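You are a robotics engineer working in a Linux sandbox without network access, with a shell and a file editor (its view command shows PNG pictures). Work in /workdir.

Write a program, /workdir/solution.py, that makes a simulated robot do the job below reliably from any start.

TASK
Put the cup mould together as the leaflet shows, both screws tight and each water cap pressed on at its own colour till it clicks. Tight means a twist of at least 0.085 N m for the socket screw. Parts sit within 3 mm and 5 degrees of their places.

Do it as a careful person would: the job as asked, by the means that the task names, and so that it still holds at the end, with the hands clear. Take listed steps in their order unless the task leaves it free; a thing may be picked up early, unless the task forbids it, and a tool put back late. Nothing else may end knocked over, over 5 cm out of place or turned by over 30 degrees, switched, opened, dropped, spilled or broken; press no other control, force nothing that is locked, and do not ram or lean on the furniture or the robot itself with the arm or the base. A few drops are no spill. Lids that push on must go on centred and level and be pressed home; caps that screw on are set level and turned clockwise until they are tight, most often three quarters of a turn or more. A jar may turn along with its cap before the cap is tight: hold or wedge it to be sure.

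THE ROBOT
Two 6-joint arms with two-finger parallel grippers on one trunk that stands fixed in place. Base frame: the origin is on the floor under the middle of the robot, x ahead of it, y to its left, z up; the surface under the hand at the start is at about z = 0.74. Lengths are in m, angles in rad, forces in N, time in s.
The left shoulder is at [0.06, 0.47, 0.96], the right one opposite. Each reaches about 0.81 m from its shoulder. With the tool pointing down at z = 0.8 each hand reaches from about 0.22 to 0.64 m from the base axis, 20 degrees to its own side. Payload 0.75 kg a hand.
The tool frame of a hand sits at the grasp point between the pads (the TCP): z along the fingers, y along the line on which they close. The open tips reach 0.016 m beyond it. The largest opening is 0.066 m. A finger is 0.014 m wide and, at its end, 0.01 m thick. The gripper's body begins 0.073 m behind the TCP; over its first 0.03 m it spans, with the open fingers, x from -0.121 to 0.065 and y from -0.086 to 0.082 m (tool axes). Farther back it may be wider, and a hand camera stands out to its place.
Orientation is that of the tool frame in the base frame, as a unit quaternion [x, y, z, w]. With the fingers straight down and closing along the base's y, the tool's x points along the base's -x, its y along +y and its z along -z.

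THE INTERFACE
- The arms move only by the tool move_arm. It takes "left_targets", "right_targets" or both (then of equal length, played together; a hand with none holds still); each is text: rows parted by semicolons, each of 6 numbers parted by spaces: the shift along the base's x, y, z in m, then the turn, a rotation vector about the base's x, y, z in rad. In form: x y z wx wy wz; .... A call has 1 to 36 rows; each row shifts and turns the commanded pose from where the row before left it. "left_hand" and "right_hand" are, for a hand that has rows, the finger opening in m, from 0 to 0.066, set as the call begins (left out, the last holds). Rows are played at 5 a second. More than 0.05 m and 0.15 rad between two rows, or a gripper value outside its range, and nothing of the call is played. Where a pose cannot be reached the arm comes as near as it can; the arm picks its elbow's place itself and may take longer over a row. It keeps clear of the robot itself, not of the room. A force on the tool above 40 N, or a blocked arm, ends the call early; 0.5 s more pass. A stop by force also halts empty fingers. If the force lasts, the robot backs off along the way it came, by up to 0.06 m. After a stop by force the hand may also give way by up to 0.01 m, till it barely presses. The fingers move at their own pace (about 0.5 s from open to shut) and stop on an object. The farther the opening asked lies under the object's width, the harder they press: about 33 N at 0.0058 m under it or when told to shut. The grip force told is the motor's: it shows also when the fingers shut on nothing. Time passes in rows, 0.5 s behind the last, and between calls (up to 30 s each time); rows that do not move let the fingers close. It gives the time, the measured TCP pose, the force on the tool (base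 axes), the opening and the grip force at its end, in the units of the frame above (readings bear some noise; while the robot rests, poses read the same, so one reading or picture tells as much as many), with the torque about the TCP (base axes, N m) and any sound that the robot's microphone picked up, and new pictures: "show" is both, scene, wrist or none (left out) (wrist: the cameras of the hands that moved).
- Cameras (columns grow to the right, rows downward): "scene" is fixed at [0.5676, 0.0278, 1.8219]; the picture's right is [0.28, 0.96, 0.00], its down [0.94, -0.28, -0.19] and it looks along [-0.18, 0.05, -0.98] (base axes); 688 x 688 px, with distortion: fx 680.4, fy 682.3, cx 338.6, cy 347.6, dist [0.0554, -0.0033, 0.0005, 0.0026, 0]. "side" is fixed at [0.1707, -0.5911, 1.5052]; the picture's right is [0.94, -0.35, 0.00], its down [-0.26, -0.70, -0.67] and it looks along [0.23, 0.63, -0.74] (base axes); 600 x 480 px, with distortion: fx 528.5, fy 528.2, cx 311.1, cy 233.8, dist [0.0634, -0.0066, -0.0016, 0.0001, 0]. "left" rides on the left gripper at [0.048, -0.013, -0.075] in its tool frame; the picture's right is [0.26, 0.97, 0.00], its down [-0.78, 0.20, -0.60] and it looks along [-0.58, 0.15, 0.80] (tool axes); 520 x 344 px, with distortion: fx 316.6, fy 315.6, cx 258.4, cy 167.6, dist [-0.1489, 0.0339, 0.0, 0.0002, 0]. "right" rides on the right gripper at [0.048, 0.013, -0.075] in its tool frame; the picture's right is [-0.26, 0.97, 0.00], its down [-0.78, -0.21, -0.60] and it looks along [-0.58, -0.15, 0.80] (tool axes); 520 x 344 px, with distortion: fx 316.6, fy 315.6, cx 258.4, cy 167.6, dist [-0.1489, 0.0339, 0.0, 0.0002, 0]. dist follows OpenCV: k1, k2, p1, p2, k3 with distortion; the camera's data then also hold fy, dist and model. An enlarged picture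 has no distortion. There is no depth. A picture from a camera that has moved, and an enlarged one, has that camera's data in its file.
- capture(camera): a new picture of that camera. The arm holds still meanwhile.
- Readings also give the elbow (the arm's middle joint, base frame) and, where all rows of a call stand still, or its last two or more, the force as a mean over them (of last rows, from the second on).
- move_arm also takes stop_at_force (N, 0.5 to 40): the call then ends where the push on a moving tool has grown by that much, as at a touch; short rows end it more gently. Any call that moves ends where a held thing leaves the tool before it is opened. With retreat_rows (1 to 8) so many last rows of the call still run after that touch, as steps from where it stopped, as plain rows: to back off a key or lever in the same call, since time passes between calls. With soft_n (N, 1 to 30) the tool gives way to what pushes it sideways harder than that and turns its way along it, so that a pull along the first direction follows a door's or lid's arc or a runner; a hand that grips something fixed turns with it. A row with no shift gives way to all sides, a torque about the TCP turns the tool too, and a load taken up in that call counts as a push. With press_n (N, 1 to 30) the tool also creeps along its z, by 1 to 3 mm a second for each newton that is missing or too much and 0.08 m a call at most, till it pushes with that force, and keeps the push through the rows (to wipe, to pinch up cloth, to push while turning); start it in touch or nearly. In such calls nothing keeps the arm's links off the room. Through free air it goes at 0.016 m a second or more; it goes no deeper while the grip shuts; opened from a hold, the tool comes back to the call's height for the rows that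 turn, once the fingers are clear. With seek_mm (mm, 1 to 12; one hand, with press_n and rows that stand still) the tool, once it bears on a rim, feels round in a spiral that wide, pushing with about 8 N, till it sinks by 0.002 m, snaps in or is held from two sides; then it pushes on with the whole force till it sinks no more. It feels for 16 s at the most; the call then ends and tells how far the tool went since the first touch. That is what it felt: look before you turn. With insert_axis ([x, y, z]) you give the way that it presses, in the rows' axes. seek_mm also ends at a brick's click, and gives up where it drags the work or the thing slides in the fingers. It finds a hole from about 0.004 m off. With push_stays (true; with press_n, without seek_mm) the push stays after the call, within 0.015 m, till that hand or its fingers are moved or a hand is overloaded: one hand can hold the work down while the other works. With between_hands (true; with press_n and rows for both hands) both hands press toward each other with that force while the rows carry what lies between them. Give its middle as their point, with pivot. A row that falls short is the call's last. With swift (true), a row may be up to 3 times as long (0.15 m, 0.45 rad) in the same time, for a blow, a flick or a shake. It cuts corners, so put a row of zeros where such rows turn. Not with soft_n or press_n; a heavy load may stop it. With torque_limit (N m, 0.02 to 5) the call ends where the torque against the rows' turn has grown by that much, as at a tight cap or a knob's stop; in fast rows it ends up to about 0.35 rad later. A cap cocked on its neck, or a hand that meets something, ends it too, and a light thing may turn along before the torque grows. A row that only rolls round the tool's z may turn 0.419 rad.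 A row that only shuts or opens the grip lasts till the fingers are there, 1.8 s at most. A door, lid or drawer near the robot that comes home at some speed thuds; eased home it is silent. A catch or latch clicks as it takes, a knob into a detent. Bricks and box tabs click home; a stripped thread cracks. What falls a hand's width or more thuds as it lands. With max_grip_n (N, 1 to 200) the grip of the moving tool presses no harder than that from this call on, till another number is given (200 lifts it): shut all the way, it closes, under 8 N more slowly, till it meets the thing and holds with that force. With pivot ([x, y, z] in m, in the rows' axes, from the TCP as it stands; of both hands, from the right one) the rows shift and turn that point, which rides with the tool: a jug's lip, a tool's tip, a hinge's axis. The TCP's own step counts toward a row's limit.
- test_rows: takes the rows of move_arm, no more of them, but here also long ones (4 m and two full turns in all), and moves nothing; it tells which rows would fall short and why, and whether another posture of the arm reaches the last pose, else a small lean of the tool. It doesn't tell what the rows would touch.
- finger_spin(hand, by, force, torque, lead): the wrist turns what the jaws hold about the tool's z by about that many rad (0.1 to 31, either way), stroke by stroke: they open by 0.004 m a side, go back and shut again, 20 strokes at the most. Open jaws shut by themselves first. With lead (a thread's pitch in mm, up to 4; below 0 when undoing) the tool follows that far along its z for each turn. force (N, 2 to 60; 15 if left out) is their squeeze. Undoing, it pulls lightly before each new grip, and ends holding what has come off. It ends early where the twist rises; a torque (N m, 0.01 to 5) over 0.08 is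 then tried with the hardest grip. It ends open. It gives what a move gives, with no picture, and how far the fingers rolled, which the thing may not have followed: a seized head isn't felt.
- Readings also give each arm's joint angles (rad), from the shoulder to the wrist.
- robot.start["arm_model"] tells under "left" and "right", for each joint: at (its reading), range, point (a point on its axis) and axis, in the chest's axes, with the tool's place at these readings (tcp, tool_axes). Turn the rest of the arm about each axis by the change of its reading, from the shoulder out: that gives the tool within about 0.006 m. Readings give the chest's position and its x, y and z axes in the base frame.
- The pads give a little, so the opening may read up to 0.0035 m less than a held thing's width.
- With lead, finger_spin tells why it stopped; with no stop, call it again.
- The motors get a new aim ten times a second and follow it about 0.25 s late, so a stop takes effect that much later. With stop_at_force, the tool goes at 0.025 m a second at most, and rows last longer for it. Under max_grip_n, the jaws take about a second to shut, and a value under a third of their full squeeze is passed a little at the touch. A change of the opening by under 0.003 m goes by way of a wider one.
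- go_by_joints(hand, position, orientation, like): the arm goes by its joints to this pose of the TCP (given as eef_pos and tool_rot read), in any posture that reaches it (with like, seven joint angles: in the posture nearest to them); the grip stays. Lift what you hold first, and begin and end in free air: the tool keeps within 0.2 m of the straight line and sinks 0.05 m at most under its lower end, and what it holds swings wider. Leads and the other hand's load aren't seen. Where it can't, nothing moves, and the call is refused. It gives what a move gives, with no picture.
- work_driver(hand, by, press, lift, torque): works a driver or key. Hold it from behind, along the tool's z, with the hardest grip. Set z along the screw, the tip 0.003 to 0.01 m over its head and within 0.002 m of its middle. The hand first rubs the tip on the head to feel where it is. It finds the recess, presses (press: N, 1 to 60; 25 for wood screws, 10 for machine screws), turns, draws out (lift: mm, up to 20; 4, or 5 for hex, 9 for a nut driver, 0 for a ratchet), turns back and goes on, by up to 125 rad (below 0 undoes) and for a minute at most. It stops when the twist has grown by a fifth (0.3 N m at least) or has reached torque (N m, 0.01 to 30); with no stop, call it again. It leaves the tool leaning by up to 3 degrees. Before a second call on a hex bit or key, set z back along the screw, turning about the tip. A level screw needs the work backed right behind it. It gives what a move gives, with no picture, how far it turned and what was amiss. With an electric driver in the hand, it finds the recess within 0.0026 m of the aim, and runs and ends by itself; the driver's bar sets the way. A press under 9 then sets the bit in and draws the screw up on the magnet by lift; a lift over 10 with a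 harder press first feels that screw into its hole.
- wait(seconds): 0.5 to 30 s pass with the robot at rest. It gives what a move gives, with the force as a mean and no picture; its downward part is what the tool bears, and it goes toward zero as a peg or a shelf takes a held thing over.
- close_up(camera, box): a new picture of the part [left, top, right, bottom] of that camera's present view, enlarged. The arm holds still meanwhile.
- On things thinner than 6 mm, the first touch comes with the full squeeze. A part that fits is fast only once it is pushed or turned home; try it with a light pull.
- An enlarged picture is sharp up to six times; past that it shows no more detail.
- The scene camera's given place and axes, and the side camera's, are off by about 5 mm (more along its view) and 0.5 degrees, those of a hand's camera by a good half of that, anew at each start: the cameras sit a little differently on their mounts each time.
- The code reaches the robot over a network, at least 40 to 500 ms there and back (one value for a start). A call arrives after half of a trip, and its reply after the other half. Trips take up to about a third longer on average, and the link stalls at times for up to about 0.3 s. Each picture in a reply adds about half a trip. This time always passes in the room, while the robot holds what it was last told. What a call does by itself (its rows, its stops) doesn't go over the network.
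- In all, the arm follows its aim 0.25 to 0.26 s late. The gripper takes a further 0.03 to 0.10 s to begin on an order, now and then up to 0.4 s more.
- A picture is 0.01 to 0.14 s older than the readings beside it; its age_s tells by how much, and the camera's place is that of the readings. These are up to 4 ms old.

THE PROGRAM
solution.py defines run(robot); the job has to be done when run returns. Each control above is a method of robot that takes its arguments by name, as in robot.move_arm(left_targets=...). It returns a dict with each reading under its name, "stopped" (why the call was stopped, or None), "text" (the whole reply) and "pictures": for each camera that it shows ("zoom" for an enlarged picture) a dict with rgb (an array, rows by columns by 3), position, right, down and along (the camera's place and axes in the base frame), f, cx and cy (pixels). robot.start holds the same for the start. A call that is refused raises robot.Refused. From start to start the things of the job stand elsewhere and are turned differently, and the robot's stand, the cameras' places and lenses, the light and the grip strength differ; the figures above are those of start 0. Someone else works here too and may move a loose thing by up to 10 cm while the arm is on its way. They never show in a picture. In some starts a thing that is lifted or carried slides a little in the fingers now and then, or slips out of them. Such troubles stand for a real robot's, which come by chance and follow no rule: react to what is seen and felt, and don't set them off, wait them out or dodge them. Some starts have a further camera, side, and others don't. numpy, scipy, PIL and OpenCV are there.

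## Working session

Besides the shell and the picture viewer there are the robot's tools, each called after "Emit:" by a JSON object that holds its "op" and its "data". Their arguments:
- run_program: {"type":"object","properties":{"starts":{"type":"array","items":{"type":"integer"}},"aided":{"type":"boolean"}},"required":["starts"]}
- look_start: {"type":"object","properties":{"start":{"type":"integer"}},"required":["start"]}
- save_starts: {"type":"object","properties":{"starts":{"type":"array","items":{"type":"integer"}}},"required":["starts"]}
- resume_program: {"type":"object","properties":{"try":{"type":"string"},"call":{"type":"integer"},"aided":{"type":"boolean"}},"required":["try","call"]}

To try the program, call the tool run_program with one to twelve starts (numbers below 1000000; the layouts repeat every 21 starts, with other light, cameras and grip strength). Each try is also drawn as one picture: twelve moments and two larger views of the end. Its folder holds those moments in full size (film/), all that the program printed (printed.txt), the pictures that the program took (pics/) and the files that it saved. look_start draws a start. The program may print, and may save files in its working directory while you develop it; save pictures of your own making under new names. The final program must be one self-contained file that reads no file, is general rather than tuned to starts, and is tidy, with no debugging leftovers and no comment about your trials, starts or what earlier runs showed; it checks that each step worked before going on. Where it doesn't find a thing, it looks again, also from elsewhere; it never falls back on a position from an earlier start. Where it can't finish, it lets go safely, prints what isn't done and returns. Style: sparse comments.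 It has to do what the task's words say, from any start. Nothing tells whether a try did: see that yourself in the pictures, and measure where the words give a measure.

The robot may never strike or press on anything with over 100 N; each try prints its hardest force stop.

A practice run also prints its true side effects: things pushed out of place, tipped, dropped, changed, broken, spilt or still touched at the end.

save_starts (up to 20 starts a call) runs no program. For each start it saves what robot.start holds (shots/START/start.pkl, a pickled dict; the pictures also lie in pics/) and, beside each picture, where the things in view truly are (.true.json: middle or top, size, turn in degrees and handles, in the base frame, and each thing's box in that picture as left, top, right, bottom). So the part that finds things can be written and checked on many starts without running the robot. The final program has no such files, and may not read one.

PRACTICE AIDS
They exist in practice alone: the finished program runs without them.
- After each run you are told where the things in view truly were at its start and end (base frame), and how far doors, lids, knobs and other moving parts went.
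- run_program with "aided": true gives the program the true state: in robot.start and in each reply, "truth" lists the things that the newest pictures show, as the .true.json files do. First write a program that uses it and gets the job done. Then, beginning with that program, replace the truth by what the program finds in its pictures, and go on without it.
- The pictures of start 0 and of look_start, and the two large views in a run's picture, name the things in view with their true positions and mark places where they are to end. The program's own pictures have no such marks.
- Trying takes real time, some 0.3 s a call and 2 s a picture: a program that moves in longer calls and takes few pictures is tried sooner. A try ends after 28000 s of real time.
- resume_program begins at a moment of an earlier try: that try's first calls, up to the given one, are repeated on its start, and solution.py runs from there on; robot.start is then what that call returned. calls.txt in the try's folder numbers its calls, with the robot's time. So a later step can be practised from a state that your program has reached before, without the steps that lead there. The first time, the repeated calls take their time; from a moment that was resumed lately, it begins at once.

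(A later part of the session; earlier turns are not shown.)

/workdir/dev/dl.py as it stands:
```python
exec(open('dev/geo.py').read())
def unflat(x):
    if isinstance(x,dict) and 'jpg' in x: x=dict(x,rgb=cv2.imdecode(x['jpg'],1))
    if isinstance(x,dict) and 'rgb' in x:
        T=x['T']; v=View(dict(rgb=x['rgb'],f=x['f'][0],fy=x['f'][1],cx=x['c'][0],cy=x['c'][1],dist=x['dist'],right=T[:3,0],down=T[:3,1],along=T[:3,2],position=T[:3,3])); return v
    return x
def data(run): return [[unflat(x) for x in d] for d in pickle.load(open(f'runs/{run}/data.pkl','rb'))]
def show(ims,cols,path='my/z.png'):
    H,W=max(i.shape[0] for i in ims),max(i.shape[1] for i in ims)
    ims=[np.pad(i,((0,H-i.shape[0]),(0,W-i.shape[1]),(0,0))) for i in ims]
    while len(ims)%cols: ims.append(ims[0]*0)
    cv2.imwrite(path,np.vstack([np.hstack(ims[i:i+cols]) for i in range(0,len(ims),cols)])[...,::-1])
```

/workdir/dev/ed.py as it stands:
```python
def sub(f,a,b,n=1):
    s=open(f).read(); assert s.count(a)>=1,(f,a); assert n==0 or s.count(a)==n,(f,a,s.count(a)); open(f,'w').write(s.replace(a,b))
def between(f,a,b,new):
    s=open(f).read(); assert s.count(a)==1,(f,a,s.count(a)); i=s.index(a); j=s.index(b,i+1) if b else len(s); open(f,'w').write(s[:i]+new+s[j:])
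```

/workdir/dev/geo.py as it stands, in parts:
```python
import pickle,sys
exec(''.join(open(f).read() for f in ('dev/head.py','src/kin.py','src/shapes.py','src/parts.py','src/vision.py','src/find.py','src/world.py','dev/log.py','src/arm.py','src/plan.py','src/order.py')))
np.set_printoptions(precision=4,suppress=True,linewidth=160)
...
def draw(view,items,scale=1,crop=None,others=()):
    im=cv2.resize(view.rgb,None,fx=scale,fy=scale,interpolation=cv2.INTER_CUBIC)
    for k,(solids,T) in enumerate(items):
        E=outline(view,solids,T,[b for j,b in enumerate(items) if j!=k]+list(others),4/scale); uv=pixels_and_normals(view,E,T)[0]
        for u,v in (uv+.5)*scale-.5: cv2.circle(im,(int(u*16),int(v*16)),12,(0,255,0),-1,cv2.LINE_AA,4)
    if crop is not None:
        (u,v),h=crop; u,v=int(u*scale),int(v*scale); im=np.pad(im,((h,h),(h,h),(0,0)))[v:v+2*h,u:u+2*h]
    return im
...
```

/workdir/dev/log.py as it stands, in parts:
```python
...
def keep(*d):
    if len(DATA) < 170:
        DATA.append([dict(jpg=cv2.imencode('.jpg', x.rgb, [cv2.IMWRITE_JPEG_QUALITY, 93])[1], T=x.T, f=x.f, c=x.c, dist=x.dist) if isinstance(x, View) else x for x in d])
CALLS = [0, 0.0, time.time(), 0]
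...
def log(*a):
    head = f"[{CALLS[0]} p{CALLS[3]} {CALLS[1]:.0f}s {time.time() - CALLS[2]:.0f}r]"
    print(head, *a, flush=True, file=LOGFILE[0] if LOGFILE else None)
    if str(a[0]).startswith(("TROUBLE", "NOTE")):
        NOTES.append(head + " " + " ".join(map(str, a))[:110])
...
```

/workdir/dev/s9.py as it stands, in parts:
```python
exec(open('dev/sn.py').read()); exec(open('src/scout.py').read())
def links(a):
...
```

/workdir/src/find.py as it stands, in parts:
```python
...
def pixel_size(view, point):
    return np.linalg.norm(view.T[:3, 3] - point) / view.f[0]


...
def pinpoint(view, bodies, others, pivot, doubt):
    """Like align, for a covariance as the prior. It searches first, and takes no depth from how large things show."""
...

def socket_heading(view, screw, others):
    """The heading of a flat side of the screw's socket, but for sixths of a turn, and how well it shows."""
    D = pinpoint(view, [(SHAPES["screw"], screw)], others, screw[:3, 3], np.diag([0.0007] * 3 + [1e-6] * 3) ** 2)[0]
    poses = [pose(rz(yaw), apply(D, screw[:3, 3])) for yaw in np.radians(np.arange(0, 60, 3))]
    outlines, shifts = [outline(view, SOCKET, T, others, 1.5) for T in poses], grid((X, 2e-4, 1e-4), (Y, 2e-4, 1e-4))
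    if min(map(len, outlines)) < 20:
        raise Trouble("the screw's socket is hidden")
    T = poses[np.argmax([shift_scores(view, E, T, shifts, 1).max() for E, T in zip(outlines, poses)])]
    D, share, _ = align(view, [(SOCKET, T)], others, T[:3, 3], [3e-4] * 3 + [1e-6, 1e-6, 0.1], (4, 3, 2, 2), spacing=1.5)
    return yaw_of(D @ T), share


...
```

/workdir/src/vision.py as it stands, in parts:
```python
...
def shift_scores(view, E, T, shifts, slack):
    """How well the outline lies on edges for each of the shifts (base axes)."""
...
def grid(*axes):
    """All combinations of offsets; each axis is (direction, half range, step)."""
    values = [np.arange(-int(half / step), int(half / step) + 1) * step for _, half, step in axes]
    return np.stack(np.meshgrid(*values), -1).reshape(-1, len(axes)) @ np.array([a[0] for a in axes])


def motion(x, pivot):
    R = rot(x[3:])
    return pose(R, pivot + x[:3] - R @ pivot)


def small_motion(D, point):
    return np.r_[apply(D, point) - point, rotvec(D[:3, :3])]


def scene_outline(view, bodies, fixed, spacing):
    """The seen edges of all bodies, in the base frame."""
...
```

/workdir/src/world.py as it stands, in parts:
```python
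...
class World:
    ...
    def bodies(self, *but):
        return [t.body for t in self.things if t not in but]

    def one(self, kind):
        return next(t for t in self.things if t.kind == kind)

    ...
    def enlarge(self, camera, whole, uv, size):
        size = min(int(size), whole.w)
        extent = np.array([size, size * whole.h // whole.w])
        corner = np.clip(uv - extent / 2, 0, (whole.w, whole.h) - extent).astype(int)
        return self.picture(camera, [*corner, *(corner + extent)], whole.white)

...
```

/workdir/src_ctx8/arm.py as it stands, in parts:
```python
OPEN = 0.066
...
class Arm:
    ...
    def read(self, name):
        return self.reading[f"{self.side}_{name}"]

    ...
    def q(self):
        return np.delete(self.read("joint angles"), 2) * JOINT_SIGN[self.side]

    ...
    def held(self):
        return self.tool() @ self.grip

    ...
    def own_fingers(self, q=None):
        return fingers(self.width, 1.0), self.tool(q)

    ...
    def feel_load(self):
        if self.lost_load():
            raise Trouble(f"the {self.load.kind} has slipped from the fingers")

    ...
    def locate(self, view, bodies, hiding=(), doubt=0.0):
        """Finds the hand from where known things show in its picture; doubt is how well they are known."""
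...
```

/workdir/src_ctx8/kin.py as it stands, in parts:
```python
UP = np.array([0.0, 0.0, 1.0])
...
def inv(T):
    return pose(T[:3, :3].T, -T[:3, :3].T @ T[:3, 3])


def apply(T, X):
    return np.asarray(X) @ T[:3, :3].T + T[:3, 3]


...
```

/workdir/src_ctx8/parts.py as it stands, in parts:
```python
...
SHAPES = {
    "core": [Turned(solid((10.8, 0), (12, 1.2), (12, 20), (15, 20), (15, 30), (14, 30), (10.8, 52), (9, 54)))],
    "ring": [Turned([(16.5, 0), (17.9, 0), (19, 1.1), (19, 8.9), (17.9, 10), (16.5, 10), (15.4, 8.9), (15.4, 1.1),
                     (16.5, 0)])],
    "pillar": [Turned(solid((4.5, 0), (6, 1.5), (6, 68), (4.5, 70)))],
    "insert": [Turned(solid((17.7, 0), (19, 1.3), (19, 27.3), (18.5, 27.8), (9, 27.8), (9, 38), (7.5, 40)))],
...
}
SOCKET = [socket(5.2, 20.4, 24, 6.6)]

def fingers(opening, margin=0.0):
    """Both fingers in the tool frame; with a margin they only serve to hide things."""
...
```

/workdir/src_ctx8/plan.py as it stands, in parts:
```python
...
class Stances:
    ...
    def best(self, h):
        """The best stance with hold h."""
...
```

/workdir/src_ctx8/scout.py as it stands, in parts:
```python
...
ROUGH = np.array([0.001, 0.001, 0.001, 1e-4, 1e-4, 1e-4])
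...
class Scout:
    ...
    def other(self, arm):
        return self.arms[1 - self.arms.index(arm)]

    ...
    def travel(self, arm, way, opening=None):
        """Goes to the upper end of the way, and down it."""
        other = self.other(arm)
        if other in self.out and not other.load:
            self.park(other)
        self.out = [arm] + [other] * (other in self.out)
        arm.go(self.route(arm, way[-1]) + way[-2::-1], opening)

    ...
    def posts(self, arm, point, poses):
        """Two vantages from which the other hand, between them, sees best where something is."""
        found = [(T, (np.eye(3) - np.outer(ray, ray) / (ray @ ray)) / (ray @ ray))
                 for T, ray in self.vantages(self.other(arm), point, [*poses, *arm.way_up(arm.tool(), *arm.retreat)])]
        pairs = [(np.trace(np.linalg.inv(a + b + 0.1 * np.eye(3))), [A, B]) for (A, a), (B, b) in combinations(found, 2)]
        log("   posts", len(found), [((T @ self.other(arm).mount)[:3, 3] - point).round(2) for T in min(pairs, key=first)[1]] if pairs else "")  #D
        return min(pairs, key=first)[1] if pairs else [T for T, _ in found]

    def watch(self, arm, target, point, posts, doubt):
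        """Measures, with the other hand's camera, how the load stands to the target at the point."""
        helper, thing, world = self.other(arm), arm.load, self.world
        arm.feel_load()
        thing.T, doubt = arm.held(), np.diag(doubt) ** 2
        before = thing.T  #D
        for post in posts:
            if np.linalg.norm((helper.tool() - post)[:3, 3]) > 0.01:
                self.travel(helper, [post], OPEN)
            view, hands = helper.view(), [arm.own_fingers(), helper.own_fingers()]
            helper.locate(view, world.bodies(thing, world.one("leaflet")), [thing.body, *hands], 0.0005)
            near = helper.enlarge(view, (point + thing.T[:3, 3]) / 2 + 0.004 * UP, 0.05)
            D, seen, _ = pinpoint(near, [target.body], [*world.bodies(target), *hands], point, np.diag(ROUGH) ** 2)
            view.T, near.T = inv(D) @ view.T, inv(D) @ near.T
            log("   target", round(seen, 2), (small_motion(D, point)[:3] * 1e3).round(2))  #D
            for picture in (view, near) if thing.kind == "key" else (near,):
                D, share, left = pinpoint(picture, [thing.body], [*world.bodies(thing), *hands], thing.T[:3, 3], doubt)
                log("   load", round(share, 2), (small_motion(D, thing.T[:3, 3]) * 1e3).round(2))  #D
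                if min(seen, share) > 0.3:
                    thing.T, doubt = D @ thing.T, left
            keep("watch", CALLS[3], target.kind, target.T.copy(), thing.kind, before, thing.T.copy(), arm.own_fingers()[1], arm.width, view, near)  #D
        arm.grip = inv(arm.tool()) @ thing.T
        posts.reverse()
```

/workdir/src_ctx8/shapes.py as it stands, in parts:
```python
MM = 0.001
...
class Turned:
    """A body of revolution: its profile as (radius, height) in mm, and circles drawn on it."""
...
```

```bash
cd /workdir; grep -h "out of reach" runs/01[5-9]*/log.txt runs/020*/log.txt | sed 's/.*can: //' | cut -c1-130 | head -14; dev/L 020_start0 | grep -A3 "NOTE pecks key" | cut -c1-200; dev/L 020_start6 | grep -A3 "NOTE pecks key" | cut -c1-200;  dev/L 020_start10 | grep -A3 "NOTE pecks key" | cut -c1-200; dev/L 020_start0 | sed -n '/^\[6[5-9][0-9] /,/TROUBLE the screw does not go into/p' | grep "ready\|pecked" | awk '{$1=$2=$3=$4=""; print}' | tail -24 | paste - - | cut -c1-150
```

```text
row 5 (row 5: the arm would meet the robot's body; short by 0.009 m and 0.0 rad)
row 21 (row 21: the arm would meet the robot's body; short by 0.004 m and 0.0 rad) | stopped in row 21 (left hand): the arm was bl
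row 1 (row 1: joint 2 at its end (1 is at the shoulder); short by 0.01 m and 0.017 rad)
row 1 (row 1: the arm would meet the other arm; short by 0.003 m and 0.0 rad)
row 1 (row 1: the arm would meet the other arm; short by 0.003 m and 0.052 rad)
row 1 (row 1: the arm would meet the other arm; short by 0.003 m and 0.035 rad)
row 34 (row 34: the arm would meet the other arm; short by 0.016 m and 0.052 rad)
row 1 (row 1: the arm would meet the other arm; short by 0.019 m and 0.035 rad)
row 3 (row 3: the arm would meet the other arm; short by 0.009 m and 0.035 rad)
row 34 (row 34: the arm would meet the other arm; short by 0.005 m and 0.017 rad)
row 1 (row 1: the arm would meet the other arm; short by 0.025 m and 0.035 rad)
row 1 (row 1: the arm would meet the other arm; short by 0.006 m and 0.017 rad)
row 1 (row 1: the arm would meet the other arm; short by 0.01 m and 0.035 rad)
[1471 p369 3011s 3207r] NOTE pecks key screw 4
[1472 p369 3015s 3212r] TRUTH [0.444, 0.088, 0.818] [0.806, 0.83] -122.0
[1472 p369 3015s 3212r] TRUTH [0.475, -0.027, 0.818] [0.806, 0.83] 171.0
[1472 p369 3015s 3212r] turned [-1.49 1.5 -4.33 -1.19 0.27 1.74] [-3.2, -5.6, 0.8] [0.31, 0.03, 0.54] 0.0146
[979 p226 2071s 1627r] NOTE pecks key screw 2
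[980 p226 2076s 1632r] TRUTH [0.444, 0.138, 0.818] [0.806, 0.83] -31.0
[980 p226 2076s 1632r] turned [-0.35 -0.22 -6.02 -1.33 0.16 2.12] [-2.0, 0.8, 2.8] [0.03, -0.13, 0.4] 0.0154
[982 p226 2080s 1637r] TRUTH [0.443, 0.138, 0.821] [0.808, 0.833] -31.0
[803 p199 1681s 1436r] NOTE pecks key screw 1
[804 p199 1686s 1441r] TRUTH [0.444, -0.062, 0.818] [0.806, 0.83] -125.0
[804 p199 1686s 1441r] TRUTH [0.476, -0.177, 0.818] [0.806, 0.83] 147.0
[804 p199 1686s 1441r] turned [ 0.33 0.28 -4.55 -0.47 0.1 2.59] [2.3, 0.6, 10.2] [-0.1, 0.51, 0.44] 0.015
    ready [ 0.69 0.64 3.02 -0.15 1.2 -0.19] [0.51 0.32]	    pecked [ 0.37 -0.33 3.15 0.13 0.61 -0.48]
    ready [ 1.01 -0.39 2.7 -0.21 0.37 -0.09] [-0.07 -0.61]	    pecked [ 0.92 -0.9 1.92 -0.19 0.28 -0.09]
    ready [ 0.46 -0.91 1.85 0.47 0.47 0.14] [-0.7 -0.63]	    pecked [ 0.7 -1.32 -0.06 -0.01 0.92 0.17]
    ready [0.44 0.56 3.04 0.36 0.45 0.55] [0.29 0.47]	    pecked [ 0.46 0.82 1.81 -0.05 0.37 0.14]
    ready [ 1.35 0.28 5.4 -0.25 -0.12 -0.03] [ 0.29 -0.06]	    pecked [-0.03 -0.35 2.33 0.03 -0.25 0.09]
    ready [-0.01 -0.1 3.95 0.41 -0.44 0.11] [-0.64 0.57]	    pecked [ 0.36 1.72 1.92 -0.05 -0.3 0.49]
    ready [ 0.54 -0.07 0.6 -0.85 -0.29 -0.53] [ 0.19 -0.38]	    pecked [ 1.37 -0.97 1.89 -0.85 -0.22 -0.52]
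    ready [ 0.9 -0.2 4.35 -0.05 -0.27 -0.11] [-0.22 -0.16]	    pecked [-0.78 0.44 2.07 -0.1 0.87 -0.17]
    ready [ 1.18 -0.39 2.8 -0.18 0.46 -0.19] [ 0.02 -0.73]	    pecked [-0.14 -0.28 3.04 0.03 0.59 -0.21]
    ready [ 0.8 0.19 3.21 0.17 0.31 -0.22] [ 0.19 -0.01]	    pecked [ 0.6 -0.14 1.78 -0.07 0.41 -0.22]
    ready [ 0.27 -0.69 2.24 -0.39 0.27 -0.15] [-0.69 -0.28]	    pecked [ 1.2 -0.91 0.15 -0.39 0.75 0. ]
    ready [-0.55 0.27 2.06 0.16 0.85 -0.1 ] [-0.41 0.92]	    pecked [-0.03 2.24 1.79 0.3 0.28 -0.11]
```

```bash
cd /workdir; export OMP_NUM_THREADS=1 OPENBLAS_NUM_THREADS=1; dev/L 020_start0 | sed -n '/^\[7[4-9][0-9] /,/TROUBLE the screw does not go into/p' | grep "ready\|pecked\|dipped\|target\| load " | head -21 | cut -c1-110; cat > dev/s10.py <<'E'
exec(open('dev/dl.py').read())
D=[d for d in pickle.load(open('runs/020_start0/data.pkl','rb')) if d[0]=='watch' and 200<d[1]<222]
ims=[]
for d in D[:6]:
    _,p,tk,tT,k,before,T,tool,width,view,near=[unflat(x) for x in d]
    ims.append(draw(near,[(SHAPES[k],T),(SHAPES[tk],tT)],1)); print(p,end=' ')
show(ims,3)
E
python3 dev/s10.py
```

```text
[745 p197 1506s 1577r] ready [ 0.54 -0.07 0.6 -0.85 -0.29 -0.53] [ 0.19 -0.38]
[746 p197 1507s 1579r] dipped [ 0.66 -0.04 1.33 -0.83 -0.4 -0.52] [4.1, -3.4, 8.4]
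[748 p199 1507s 1582r] target 0.71 [-0.98 0.55 0.38]
[748 p199 1507s 1582r] load 0.25 [-0.82 -0.66 -1.61 -1.07 -8.02 0.14]
[752 p201 1519s 1607r] target 0.7 [0.31 0.49 0.13]
[752 p201 1519s 1607r] load 0.42 [-0.31 -1.14 0.57 2.37 2.12 -0.06]
[752 p201 1519s 1607r] pecked [ 1.37 -0.97 1.89 -0.85 -0.22 -0.52]
[756 p201 1526s 1615r] ready [ 0.9 -0.2 4.35 -0.05 -0.27 -0.11] [-0.22 -0.16]
[757 p201 1528s 1616r] dipped [-0.58 -0.05 1.31 0.01 0.42 -0.18] [-5.3, 6.9, 3.8]
[759 p203 1528s 1619r] target 0.86 [ 0.43 1.04 -0.18]
[759 p203 1528s 1619r] load 0.4 [0.3 0.24 0.39 3.78 4.55 0. ]
[763 p205 1540s 1642r] target 0.86 [-0.73 0.17 -0.14]
[763 p205 1540s 1642r] load 0.39 [-0.03 0.22 0.36 1.24 1.62 0.04]
[763 p205 1540s 1642r] pecked [-0.78 0.44 2.07 -0.1 0.87 -0.17]
[769 p205 1549s 1657r] ready [ 1.18 -0.39 2.8 -0.18 0.46 -0.19] [ 0.02 -0.73]
[770 p205 1550s 1659r] dipped [ 0. -0.53 2.52 -0.21 0.8 -0.21] [-4.7, 5.5, 6.3]
[772 p207 1550s 1662r] target 0.68 [-0.17 0.68 1.05]
[772 p207 1550s 1662r] load 0.4 [ 0.11 0.26 0.52 -0.45 -5.55 -0.04]
[776 p209 1563s 1688r] target 0.72 [ 0.1 0.42 -0.24]
[776 p209 1563s 1688r] load 0.3 [ -0.1 0.28 -0.78 15.19 -13.9 -0.35]
[776 p209 1563s 1688r] pecked [-0.14 -0.28 3.04 0.03 0.59 -0.21]
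201 203 205 207 209 211 
```

View /workdir/my/z.png

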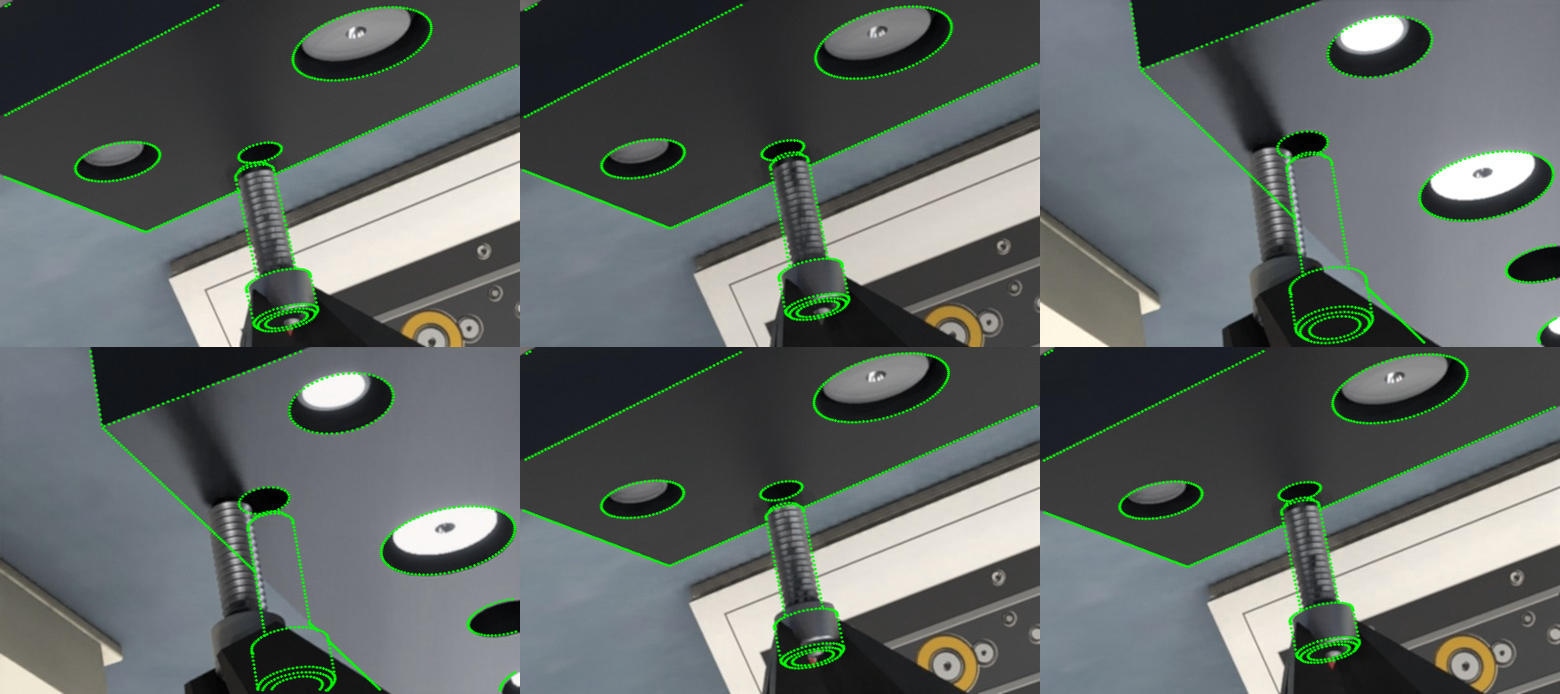

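```bash
cd /workdir; export OMP_NUM_THREADS=1 OPENBLAS_NUM_THREADS=1; dev/L 020_start0 | grep -B14 -m1 "hovering" | grep "in hand\|wide\|target\| load \|hover\|posts" | cut -c1-120; cat > dev/s11.py <<'E'
exec(open('dev/dl.py').read())
for st in sys.argv[1:]:
  D=[d for d in pickle.load(open(f'runs/020_start{st}/data.pkl','rb')) if d[0]=='watch' and d[4]=='screw']
  rows=[]
  for d in D[:: 1 if st!='0' else 2]:
    _,p,tk,tT,k,before,T,tool,width,view,near=[unflat(x) for x in d]
    others=[(SHAPES[tk],tT),(fingers(width,1.0),tool)]; size=pixel_size(near,T[:3,3]); right,down,along=near.T[:3,:3].T
    E=scene_outline(near,[(SHAPES[k],T)],others,5); mid=apply(T,0.012*UP)
    shifts=grid((right,0.01,3*size),(down,0.01,3*size)); res=[]
    for a in np.linspace(-.15,.15,7):
        sc=shift_scores(near,E,motion(np.r_[0,0,0,a*along],mid),shifts,4); res.append(sc)
    res=np.array(res); nr=np.linalg.norm(shifts,axis=1); best=np.unravel_index(res.argmax(),res.shape)
    far=np.linalg.norm(shifts-shifts[best[1]],axis=1)>0.003
    rows.append('p%d %.2f/%.2f/%.2f %.0f'%(p,res[:,nr<0.0015].max(),res.max(),res[:,far].max(),nr[best[1]]*1e3))
  print(st,' | '.join(rows))
E
python3 dev/s11.py 0 6 & python3 dev/s11.py 2 10 > my/a.txt; wait; cat my/a.txt
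```

```text
[468 p123 1017s 767r] target 0.82 [ 0.28 0.69 -0.15]
[468 p123 1017s 767r] load 0.53 [ 2.29 -1.04 3.12 15.53 15.36 0.02]
[472 p125 1029s 775r] target 0.8 [-0.81 0.43 0.26]
[472 p125 1029s 775r] load 0.49 [-2.94 1.5 1.27 -2.6 -8.08 -0.05]
[472 p125 1029s 775r] hovering [ 0.71 0.64 16.63 0.25 0.52 0.13]
0 p123 0.68/0.68/0.56 0 | p127 0.58/0.67/0.58 3 | p131 0.61/0.61/0.45 0 | p135 0.42/0.69/0.58 4 | p139 0.59/0.59/0.40 0 | p143 0.39/0.59/0.46 5 | p147 0.60/0.60/0.44 0 | p151 0.48/0.66/0.53 5 | p155 0.59/0.59/0.45 0 | p159 0.41/0.69/0.52 5 | p163 0.59/0.59/0.42 0 | p167 0.42/0.69/0.59 6 | p171 0.57/0.57/0.42 0 | p175 0.40/0.67/0.57 6 | p179 0.58/0.58/0.40 0 | p183 0.39/0.60/0.44 5 | p187 0.58/0.58/0.40 0 | p191 0.38/0.67/0.51 6 | p195 0.59/0.59/0.42 0 | p199 0.44/0.68/0.52 5 | p203 0.56/0.56/0.42 0 | p207 0.42/0.68/0.57 6 | p211 0.59/0.59/0.41 0 | p215 0.43/0.64/0.48 6 | p219 0.58/0.58/0.41 0 | p231 0.60/0.60/0.41 0 | p235 0.34/0.65/0.44 4 | p239 0.63/0.63/0.46 1 | p243 0.43/0.59/0.47 2 | p247 0.63/0.63/0.46 0 | p251 0.44/0.60/0.48 2 | p255 0.56/0.56/0.46 0 | p259 0.38/0.60/0.44 3 | p268 0.70/0.70/0.58 1 | p272 0.65/0.65/0.53 0 | p276 0.74/0.74/0.43 0 | p280 0.68/0.68/0.54 0 | p284 0.70/0.70/0.48 0 | p293 0.71/0.71/0.47 0 | p297 0.69/0.70/0.69 2 | p306 0.67/0.67/0.54 0 | p310 0.67/0.67/0.47 0 | p314 0.66/0.66/0.47 1
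6 p127 0.74/0.74/0.53 0 | p129 0.31/0.61/0.46 3 | p131 0.62/0.62/0.39 0 | p133 0.74/0.74/0.46 0 | p135 0.73/0.73/0.44 0 | p137 0.54/0.60/0.40 2 | p144 0.67/0.67/0.52 0 | p146 0.26/0.59/0.51 4 | p148 0.67/0.67/0.39 0 | p150 0.68/0.68/0.41 1 | p157 0.58/0.58/0.43 0 | p159 0.65/0.65/0.35 0 | p161 0.75/0.75/0.37 0 | p163 0.64/0.64/0.47 0 | p165 0.72/0.72/0.49 0 | p167 0.59/0.70/0.40 2 | p169 0.76/0.76/0.41 0 | p171 0.70/0.70/0.45 1
2 p128 0.53/0.53/0.42 1 | p130 0.60/0.60/0.40 0 | p132 0.38/0.49/0.41 5 | p134 0.38/0.63/0.45 3 | p136 0.37/0.63/0.46 4 | p138 0.62/0.62/0.43 1 | p140 0.68/0.68/0.44 0 | p142 0.65/0.65/0.53 1 | p144 0.70/0.70/0.53 1 | p146 0.64/0.64/0.47 1 | p148 0.70/0.70/0.46 0 | p150 0.67/0.67/0.50 0 | p152 0.69/0.69/0.51 0 | p154 0.62/0.62/0.48 1 | p156 0.74/0.74/0.45 0 | p158 0.71/0.71/0.51 1 | p160 0.72/0.72/0.48 0 | p162 0.72/0.72/0.44 0 | p169 0.55/0.55/0.37 0 | p171 0.49/0.49/0.43 1 | p173 0.43/0.52/0.43 4 | p175 0.57/0.57/0.36 0 | p177 0.36/0.52/0.38 6 | p179 0.55/0.55/0.39 1 | p181 0.51/0.56/0.51 3 | p183 0.67/0.67/0.39 0 | p185 0.65/0.65/0.47 1 | p187 0.57/0.57/0.47 1 | p189 0.68/0.68/0.47 0 | p191 0.60/0.60/0.53 1 | p193 0.63/0.63/0.50 0 | p195 0.67/0.67/0.48 0 | p197 0.66/0.66/0.44 0 | p199 0.67/0.67/0.63 1 | p201 0.65/0.65/0.48 0 | p203 0.67/0.67/0.52 1 | p210 0.82/0.82/0.66 0 | p212 0.75/0.75/0.53 0 | p214 0.72/0.72/0.71 1 | p216 0.44/0.51/0.42 4 | p218 0.21/0.32/0.32 10 | p220 0.50/0.52/0.50 4 | p222 0.34/0.44/0.41 9 | p224 0.20/0.28/0.24 6 | p226 0.21/0.34/0.30 7 | p228 0.50/0.51/0.50 5 | p230 0.31/0.41/0.38 7 | p232 0.22/0.31/0.24 6
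10 p129 0.80/0.80/0.46 0 | p131 0.67/0.67/0.51 1 | p133 0.66/0.76/0.50 2 | p135 0.78/0.78/0.47 0 | p142 0.66/0.66/0.57 0 | p144 0.78/0.78/0.65 0 | p146 0.81/0.81/0.68 0 | p148 0.68/0.68/0.49 0 | p150 0.71/0.71/0.47 0 | p152 0.82/0.82/0.64 0 | p154 0.78/0.78/0.60 0 | p156 0.67/0.67/0.52 2 | p158 0.73/0.73/0.57 0 | p160 0.72/0.72/0.63 0
```

```bash
cd /workdir; export OMP_NUM_THREADS=1 OPENBLAS_NUM_THREADS=1; cat > dev/e1.py <<'E'
exec(open('dev/ed.py').read())
sub('src/find.py','def socket_heading(','''def cross_bearing(looks, solids, T, reach=0.009):
    """The pose near T in which a thin thing shows best in all the pictures, and how well it does.

    Each picture comes with the bodies that may hide it."""
    foot, tilts, step = T[:3, 3], np.linspace(-0.18, 0.18, 13), 0.0003
    P = grid(*[(e, reach, 1.5 * step) for e in np.eye(3)])
    P = P[np.linalg.norm(P, axis=1) < reach - step]
    total, rays, best = -0.06 * np.minimum(np.linalg.norm(P, axis=1) / 0.004, 1), [], []
    for view, others in looks:
        E, ray = scene_outline(view, [(solids, T)], others, 6), foot - view.T[:3, 3]
        axes, ray = null_space([ray]).T, ray / np.linalg.norm(ray)
        shifts = grid(*[(a, reach, step) for a in axes])
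        cells = cKDTree(shifts @ axes.T).query(P @ axes.T)[1]
        scores = np.array([shift_scores(view, E, motion(np.r_[0, 0, 0, a * ray], foot), shifts, 4) - a * a for a in tilts])
        total = total + scores.max(0)[cells] / len(looks)
        rays, best = [*rays, ray], [*best, tilts[scores.argmax(0)][cells]]
    k, level = total.argmax(), np.array(rays) * (1, 1, 0)
    turn = np.linalg.solve(level.T @ level + 0.02 * np.eye(3), level.T @ np.array(best)[:, k])
    return motion(np.r_[P[k], turn], foot) @ T, total[k]


def track(looks, solids, T):
    """The exact pose of a thin thing from pictures of it."""
    found, score = cross_bearing(looks, solids, T)
    T, doubt = found if score > 0.35 else T, np.diag([0.0008] * 3 + [0.025, 0.025, 0.015]) ** 2
    for view, others in looks:
        D, share, left = pinpoint(view, [(solids, T)], others, T[:3, 3], doubt)
        log("   load", round(score, 2), round(share, 2), (small_motion(D, T[:3, 3]) * 1e3).round(2))  #D
        if share > 0.3:
            T, doubt = D @ T, left
    return T, score


def socket_heading(''')
between('src/scout.py','    def watch(',None,'''    def watch(self, arm, target, point, posts):
        """Measures, with the other hand's camera, how the load stands to the target at the point."""
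        helper, thing, world, looks = self.other(arm), arm.load, self.world, []
        arm.feel_load()
        thing.T = arm.held()
        for post in posts:
            if np.linalg.norm((helper.tool() - post)[:3, 3]) > 0.01:
                self.travel(helper, [post], OPEN)
            view, hands = helper.view(), [arm.own_fingers(), helper.own_fingers()]
            helper.locate(view, world.bodies(thing, world.one("leaflet")), [thing.body, *hands], 0.0005)
            near = helper.enlarge(view, (point + thing.T[:3, 3]) / 2 + 0.006 * UP, 0.055)
            D, seen, _ = pinpoint(near, [target.body], [*world.bodies(target), *hands], point, np.diag(ROUGH) ** 2)
            log("   target", round(seen, 2), (small_motion(D, point)[:3] * 1e3).round(2))  #D
            if seen > 0.3:
                view.T, near.T = inv(D) @ view.T, inv(D) @ near.T
            looks += [(picture, [*world.bodies(thing), *hands]) for picture in (view, near)[thing.kind != "key":]]
            keep("watch", CALLS[3], target.kind, target.T.copy(), thing.kind, thing.T.copy(), None, arm.own_fingers()[1], arm.width, view, near)  #D
        if looks:
            thing.T = track(looks, *thing.body)[0]
        arm.grip = inv(arm.tool()) @ thing.T
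        posts.reverse()
''')
E
python3 dev/e1.py; cat > dev/s12.py <<'E'
exec(open('dev/dl.py').read())
L=[]; log=lambda *a:L.append(a)
ims=[]
for st in sys.argv[1:]:
  D=[d for d in pickle.load(open(f'runs/020_start{st}/data.pkl','rb')) if d[0]=='watch']
  rows=[]; pairs=[(a,b) for a,b in zip(D,D[1:]) if b[1]-a[1]==2 and np.abs(a[7]-b[7]).max()<3e-4]
  if st=='0': pairs=pairs[:4]+pairs[20:]
  for a,b in pairs:
    looks=[]
    for d in (a,b):
      _,p,tk,tT,k,before,T,tool,width,view,near=[unflat(x) for x in d]
      looks+=[(v,[(SHAPES[tk],tT),(fingers(width,1.0),tool)]) for v in (view,near)[k!='key':]]
    t0=time.time(); L.clear(); U,score=track(looks,SHAPES[k],before)
    rows.append('p%d%s %.2f %s %.1f'%(p,k[0],score,'/'.join('%.1f'%l[2] for l in L),np.linalg.norm((U-T)[:3,3])*1e3))
    if (st,p) in (('0',125),('0',205),('2',218),('2',222),('2',226),('6',226)): ims+=[draw(v,[(SHAPES[k],U)],0.7) for v,_ in (looks if k!='key' else looks[1::2])]
  print(st,round(time.time()-t0,1),'s:',' | '.join(rows))
show(ims,2,'my/z%s.png'%sys.argv[1])
E
python3 dev/s12.py 0 6 & python3 dev/s12.py 2 10 > my/a.txt; wait; cat my/a.txt; python3 -c "
import cv2,numpy as np
cv2.imwrite('my/z.png',np.hstack([cv2.imread('my/z0.png'),cv2.imread('my/z2.png')]))"
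```

```text
0 2.1 s: p125s 0.42 0.6/0.2 0.9 | p129s 0.59 0.6/0.3 3.0 | p133s 0.56 0.6/0.3 5.3 | p137s 0.59 0.7/0.3 3.2 | p205s 0.55 0.4/0.4 5.7 | p209s 0.55 0.6/0.3 5.6 | p213s 0.55 0.4/0.5 5.2 | p217s 0.55 0.7/0.3 5.8 | p221s 0.53 0.6/0.6 5.4 | p233s 0.48 0.6/0.2 1.7 | p237s 0.50 0.7/0.3 2.5 | p241s 0.48 0.5/0.2 2.0 | p245s 0.58 0.6/0.3 1.7 | p249s 0.55 0.5/0.3 1.9 | p253s 0.56 0.5/0.3 0.7 | p257s 0.44 0.6/0.4 1.6 | p261s 0.51 0.6/0.3 2.6 | p270s 0.36 0.5/0.5 1.2 | p274s 0.65 0.7/0.3 0.6 | p278s 0.66 0.5/0.5 0.4 | p282s 0.71 0.6/0.4 1.0 | p286s 0.65 0.7/0.5 0.4 | p295s 0.59 0.5/0.3 0.4 | p299s 0.64 0.5/0.7 0.5 | p308s 0.58 0.6/0.3 0.9 | p312s 0.59 0.6/0.4 0.8 | p316s 0.61 0.7/0.4 0.3 | p353k 0.73 1.0/1.0/0.8/1.0 0.0 | p357k 0.79 1.0/0.8/0.6/0.9 0.0 | p361k 0.76 1.0/0.9/0.9/0.9 0.0 | p365k 0.80 1.0/0.9/1.0/0.9 0.0 | p369k 0.82 0.9/0.9/0.9/0.9 0.1
6 2.3 s: p129s 0.58 0.6/0.3 4.2 | p133s 0.64 0.5/0.6 0.6 | p137s 0.58 0.7/0.3 0.2 | p146s 0.48 0.6/0.3 3.6 | p150s 0.52 0.5/0.3 0.5 | p159s 0.56 0.5/0.5 0.0 | p163s 0.45 0.6/0.1 3.1 | p167s 0.57 0.5/0.3 0.4 | p171s 0.63 0.6/0.3 1.5 | p218k 0.73 0.9/0.9/0.7/0.9 0.0 | p222k 0.75 0.9/1.0/0.9/0.9 0.3 | p226k 0.77 0.9/0.9/0.8/1.0 0.1
2 1.4 s: p130s 0.53 0.6/0.3 0.7 | p134s 0.46 0.6/0.6 4.1 | p138s 0.54 0.6/0.4 1.2 | p142s 0.52 0.6/0.5 0.8 | p146s 0.63 0.7/0.4 0.4 | p150s 0.68 0.7/0.4 0.1 | p154s 0.62 0.6/0.4 0.9 | p158s 0.68 0.7/0.4 0.0 | p162s 0.68 0.7/0.7 0.3 | p171s 0.55 0.4/0.4 0.1 | p175s 0.44 0.4/0.3 1.2 | p179s 0.46 0.3/0.4 0.3 | p183s 0.50 0.4/0.6 1.2 | p187s 0.50 0.6/0.4 7.3 | p191s 0.59 0.6/0.5 0.1 | p195s 0.63 0.7/0.4 0.5 | p199s 0.64 0.6/0.3 1.3 | p203s 0.61 0.8/0.4 0.1 | p212s 0.74 0.9/0.3 0.3 | p216s 0.58 0.4/0.1 2.3 | p220s 0.35 0.2/0.3 0.3 | p224s 0.28 0.2/0.1 0.0 | p228s 0.36 0.2/0.2 6.5 | p232s 0.26 0.3/0.1 0.0
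10 2.1 s: p131s 0.63 0.9/0.3 0.2 | p135s 0.69 0.8/0.4 1.7 | p144s 0.66 0.6/0.4 0.3 | p148s 0.71 0.8/0.5 0.3 | p152s 0.76 0.6/0.8 0.4 | p156s 0.66 0.8/0.5 0.0 | p160s 0.70 0.7/0.4 0.8 | p195k 0.76 0.9/0.9/0.6/0.9 0.0 | p199k 0.73 1.0/1.0/0.9/1.0 0.0Traceback (most recent call last):
  File "/workdir/dev/s12.py", line 17, in <module>
    show(ims,2,'my/z%s.png'%sys.argv[1])
    ~~~~^^^^^^^^^^^^^^^^^^^^^^^^^^^^^^^^
  File "<string>", line 9, in show
ValueError: max() iterable argument is empty
[ WARN:0@0.022] global loadsave.cpp:275 findDecoder imread_('my/z2.png'): can't open/read file: check file path/integrity
Traceback (most recent call last):
  File "<string>", line 3, in <module>
    cv2.imwrite('my/z.png',np.hstack([cv2.imread('my/z0.png'),cv2.imread('my/z2.png')]))
                           ~~~~~~~~~^^^^^^^^^^^^^^^^^^^^^^^^^^^^^^^^^^^^^^^^^^^^^^^^^^^
ValueError: all the input arrays must have same number of dimensions, but the array at index 0 has 3 dimension(s) and the array at index 1 has 1 dimension(s)
```

View /workdir/my/z.png

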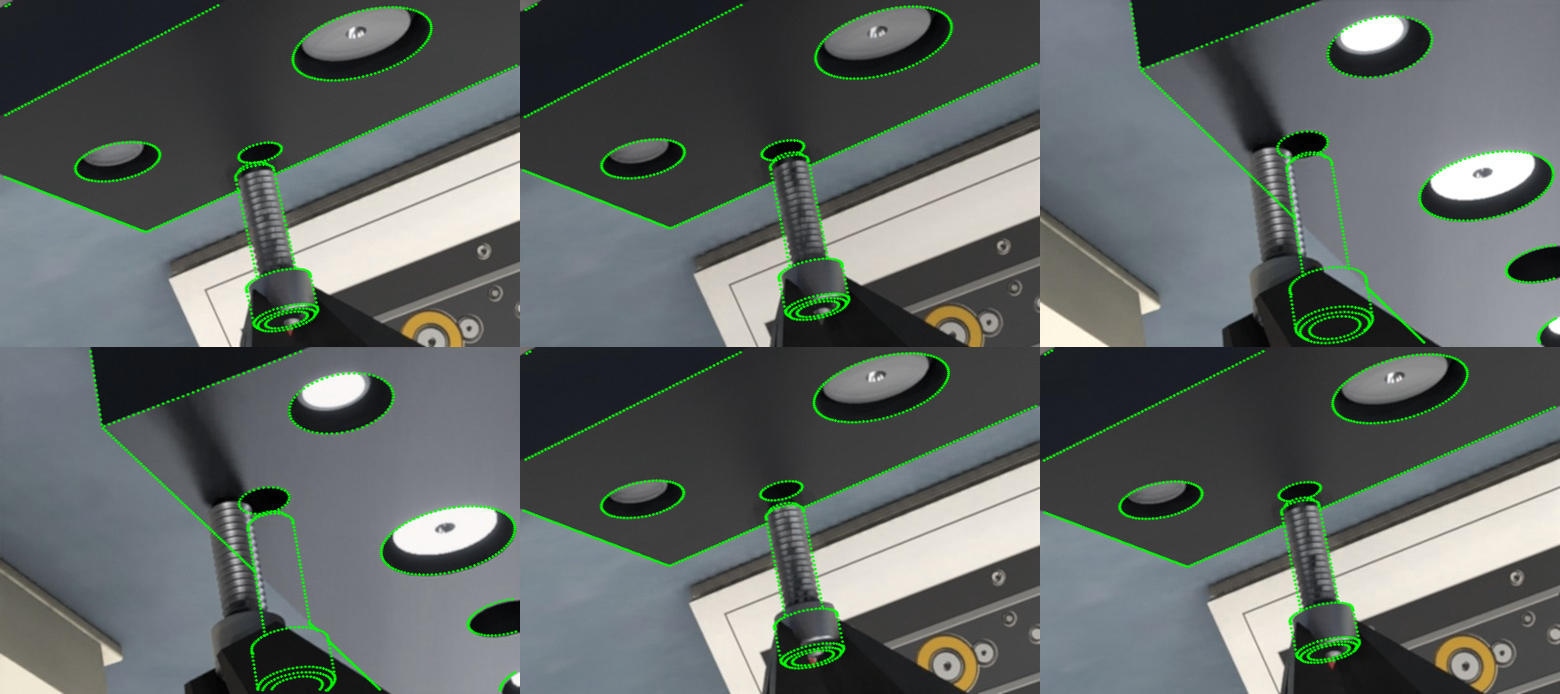

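```bash
cd /workdir; export OMP_NUM_THREADS=1 OPENBLAS_NUM_THREADS=1; python3 - <<'E'
exec(open('dev/ed.py').read())
sub('src/find.py','            T, doubt = D @ T, left\n','            T, doubt = D @ T, left + np.diag([1e-4, 1e-4, 5e-4, 0.008, 0.008, 0]) ** 2\n')
sub('dev/s12.py',"(('0',125),('0',205),('2',218),('2',222),('2',226),('6',226))","(('0',125),('0',205),('0',237),('2',187),('2',216),('2',220),('6',163),('2',224))")
sub('dev/s12.py',"if st=='0': pairs=pairs[:4]+pairs[20:]","pairs=[q for q in pairs if q[1][1] in (125,129,205,209,237,241,163,167,187,216,220,224,175,179)]")
E
python3 dev/s12.py 0 6 & python3 dev/s12.py 2 > my/a.txt; wait; cat my/a.txt; python3 -c "
import cv2,numpy as np
cv2.imwrite('my/z.png',np.hstack([cv2.imread('my/z0.png'),cv2.imread('my/z2.png')]))"
```

```text
0 1.2 s: p125s 0.42 0.6/0.5 2.2 | p129s 0.59 0.6/0.3 4.2 | p205s 0.55 0.4/0.4 5.6 | p209s 0.55 0.6/0.3 5.6 | p237s 0.50 0.7/0.6 2.5 | p241s 0.48 0.5/0.2 2.0
6 1.3 s: p129s 0.58 0.6/0.3 4.2 | p163s 0.45 0.6/0.3 2.3 | p167s 0.57 0.5/0.3 1.6
2 0.8 s: p175s 0.44 0.4/0.4 1.2 | p179s 0.46 0.3/0.4 0.3 | p187s 0.50 0.6/0.4 7.3 | p216s 0.58 0.4/0.2 2.3 | p220s 0.35 0.2/0.3 0.3 | p224s 0.28 0.2/0.1 0.0
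```

View /workdir/my/z.png

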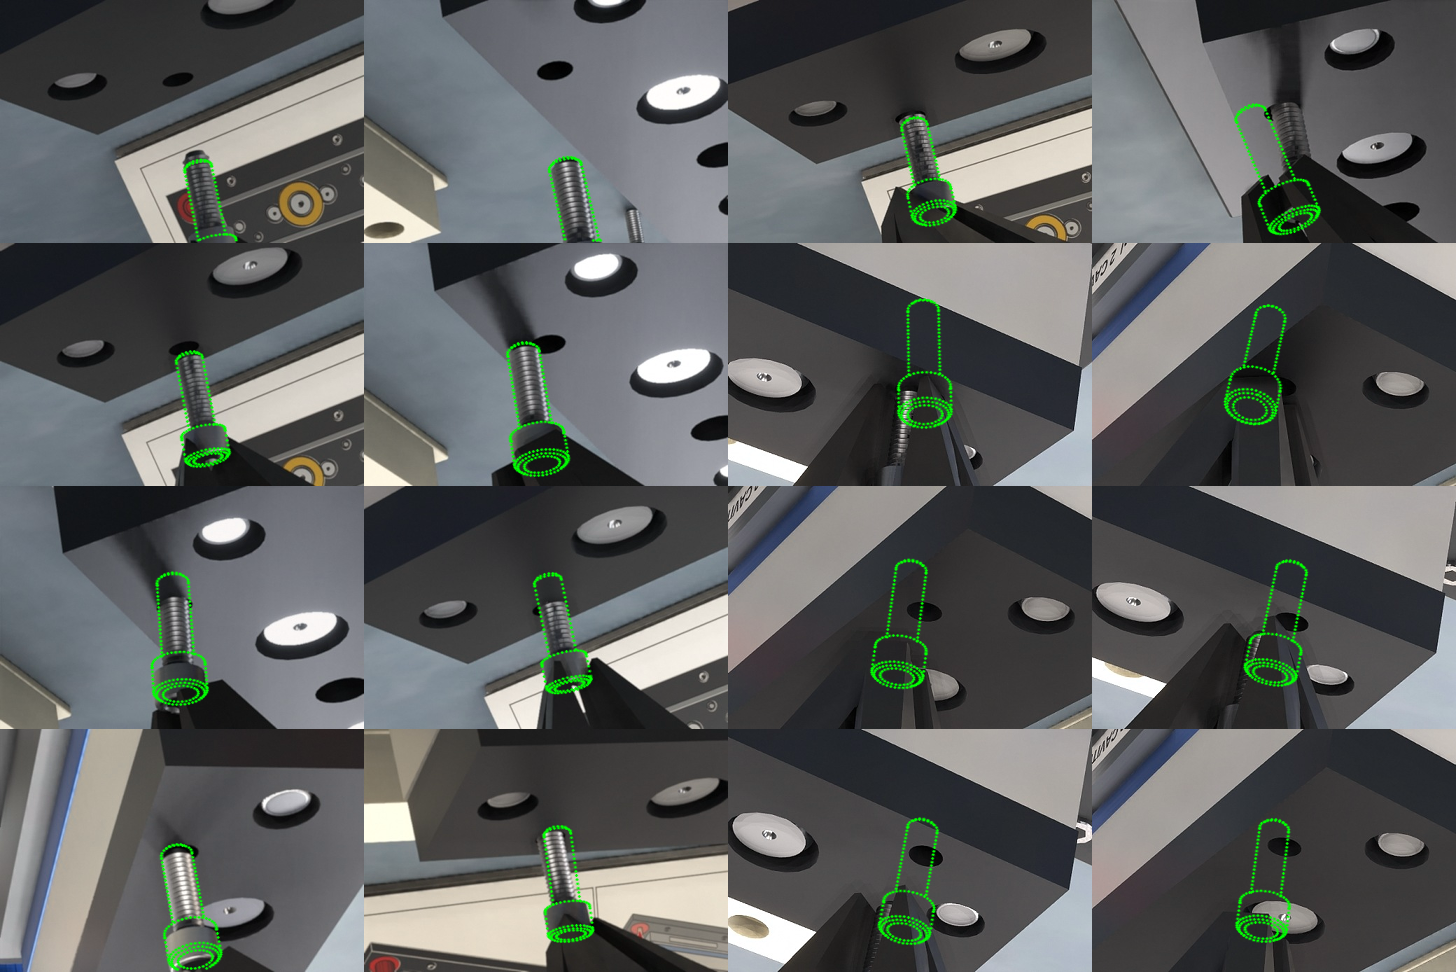

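```bash
cd /workdir; export OMP_NUM_THREADS=1 OPENBLAS_NUM_THREADS=1; python3 - <<'E'
exec(open('dev/ed.py').read())
sub('src/parts.py','SOCKET = [','THREADED = [Turned(SHAPES["screw"][0].profile / MM, [(3.3, 24), *((3, z) for z in np.arange(1.5, 17, 2.2))])]\nSOCKET = [')
sub('src/find.py','found, score = cross_bearing(looks, solids, T)','found, score = cross_bearing(looks, THREADED if solids is SHAPES["screw"] else solids, T)')
sub('src/scout.py','(point + thing.T[:3, 3]) / 2 + 0.006 * UP, 0.055)','(point + thing.T[:3, 3]) / 2 + 0.01 * UP, 0.065)')
sub('dev/s12.py',"('2',216),('2',220),('6',163),('2',224))","('2',175),('2',179),('6',163),('2',134))")
sub('dev/s12.py',"216,220,224,175,179)","216,220,224,175,179,134)")
E
python3 dev/s12.py 0 6 & python3 dev/s12.py 2 > my/a.txt; wait; cat my/a.txt; python3 -c "
import cv2,numpy as np
cv2.imwrite('my/z.png',np.hstack([cv2.imread('my/z0.png'),cv2.imread('my/z2.png')]))"
```

```text
0 2.9 s: p125s 0.45 0.6/0.5 2.2 | p129s 0.53 0.6/0.3 4.2 | p205s 0.50 0.4/0.6 5.1 | p209s 0.50 0.6/0.3 5.5 | p237s 0.49 0.7/0.6 2.5 | p241s 0.48 0.3/0.4 2.4
6 3.0 s: p129s 0.51 0.6/0.3 4.2 | p163s 0.46 0.6/0.6 0.9 | p167s 0.56 0.4/0.5 2.1
2 1.8 s: p134s 0.56 0.5/0.4 3.2 | p175s 0.47 0.3/0.3 1.1 | p179s 0.47 0.2/0.4 0.4 | p187s 0.52 0.7/0.4 0.3 | p216s 0.55 0.3/0.1 1.9 | p220s 0.26 0.2/0.3 0.3 | p224s 0.20 0.2/0.1 0.0
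```

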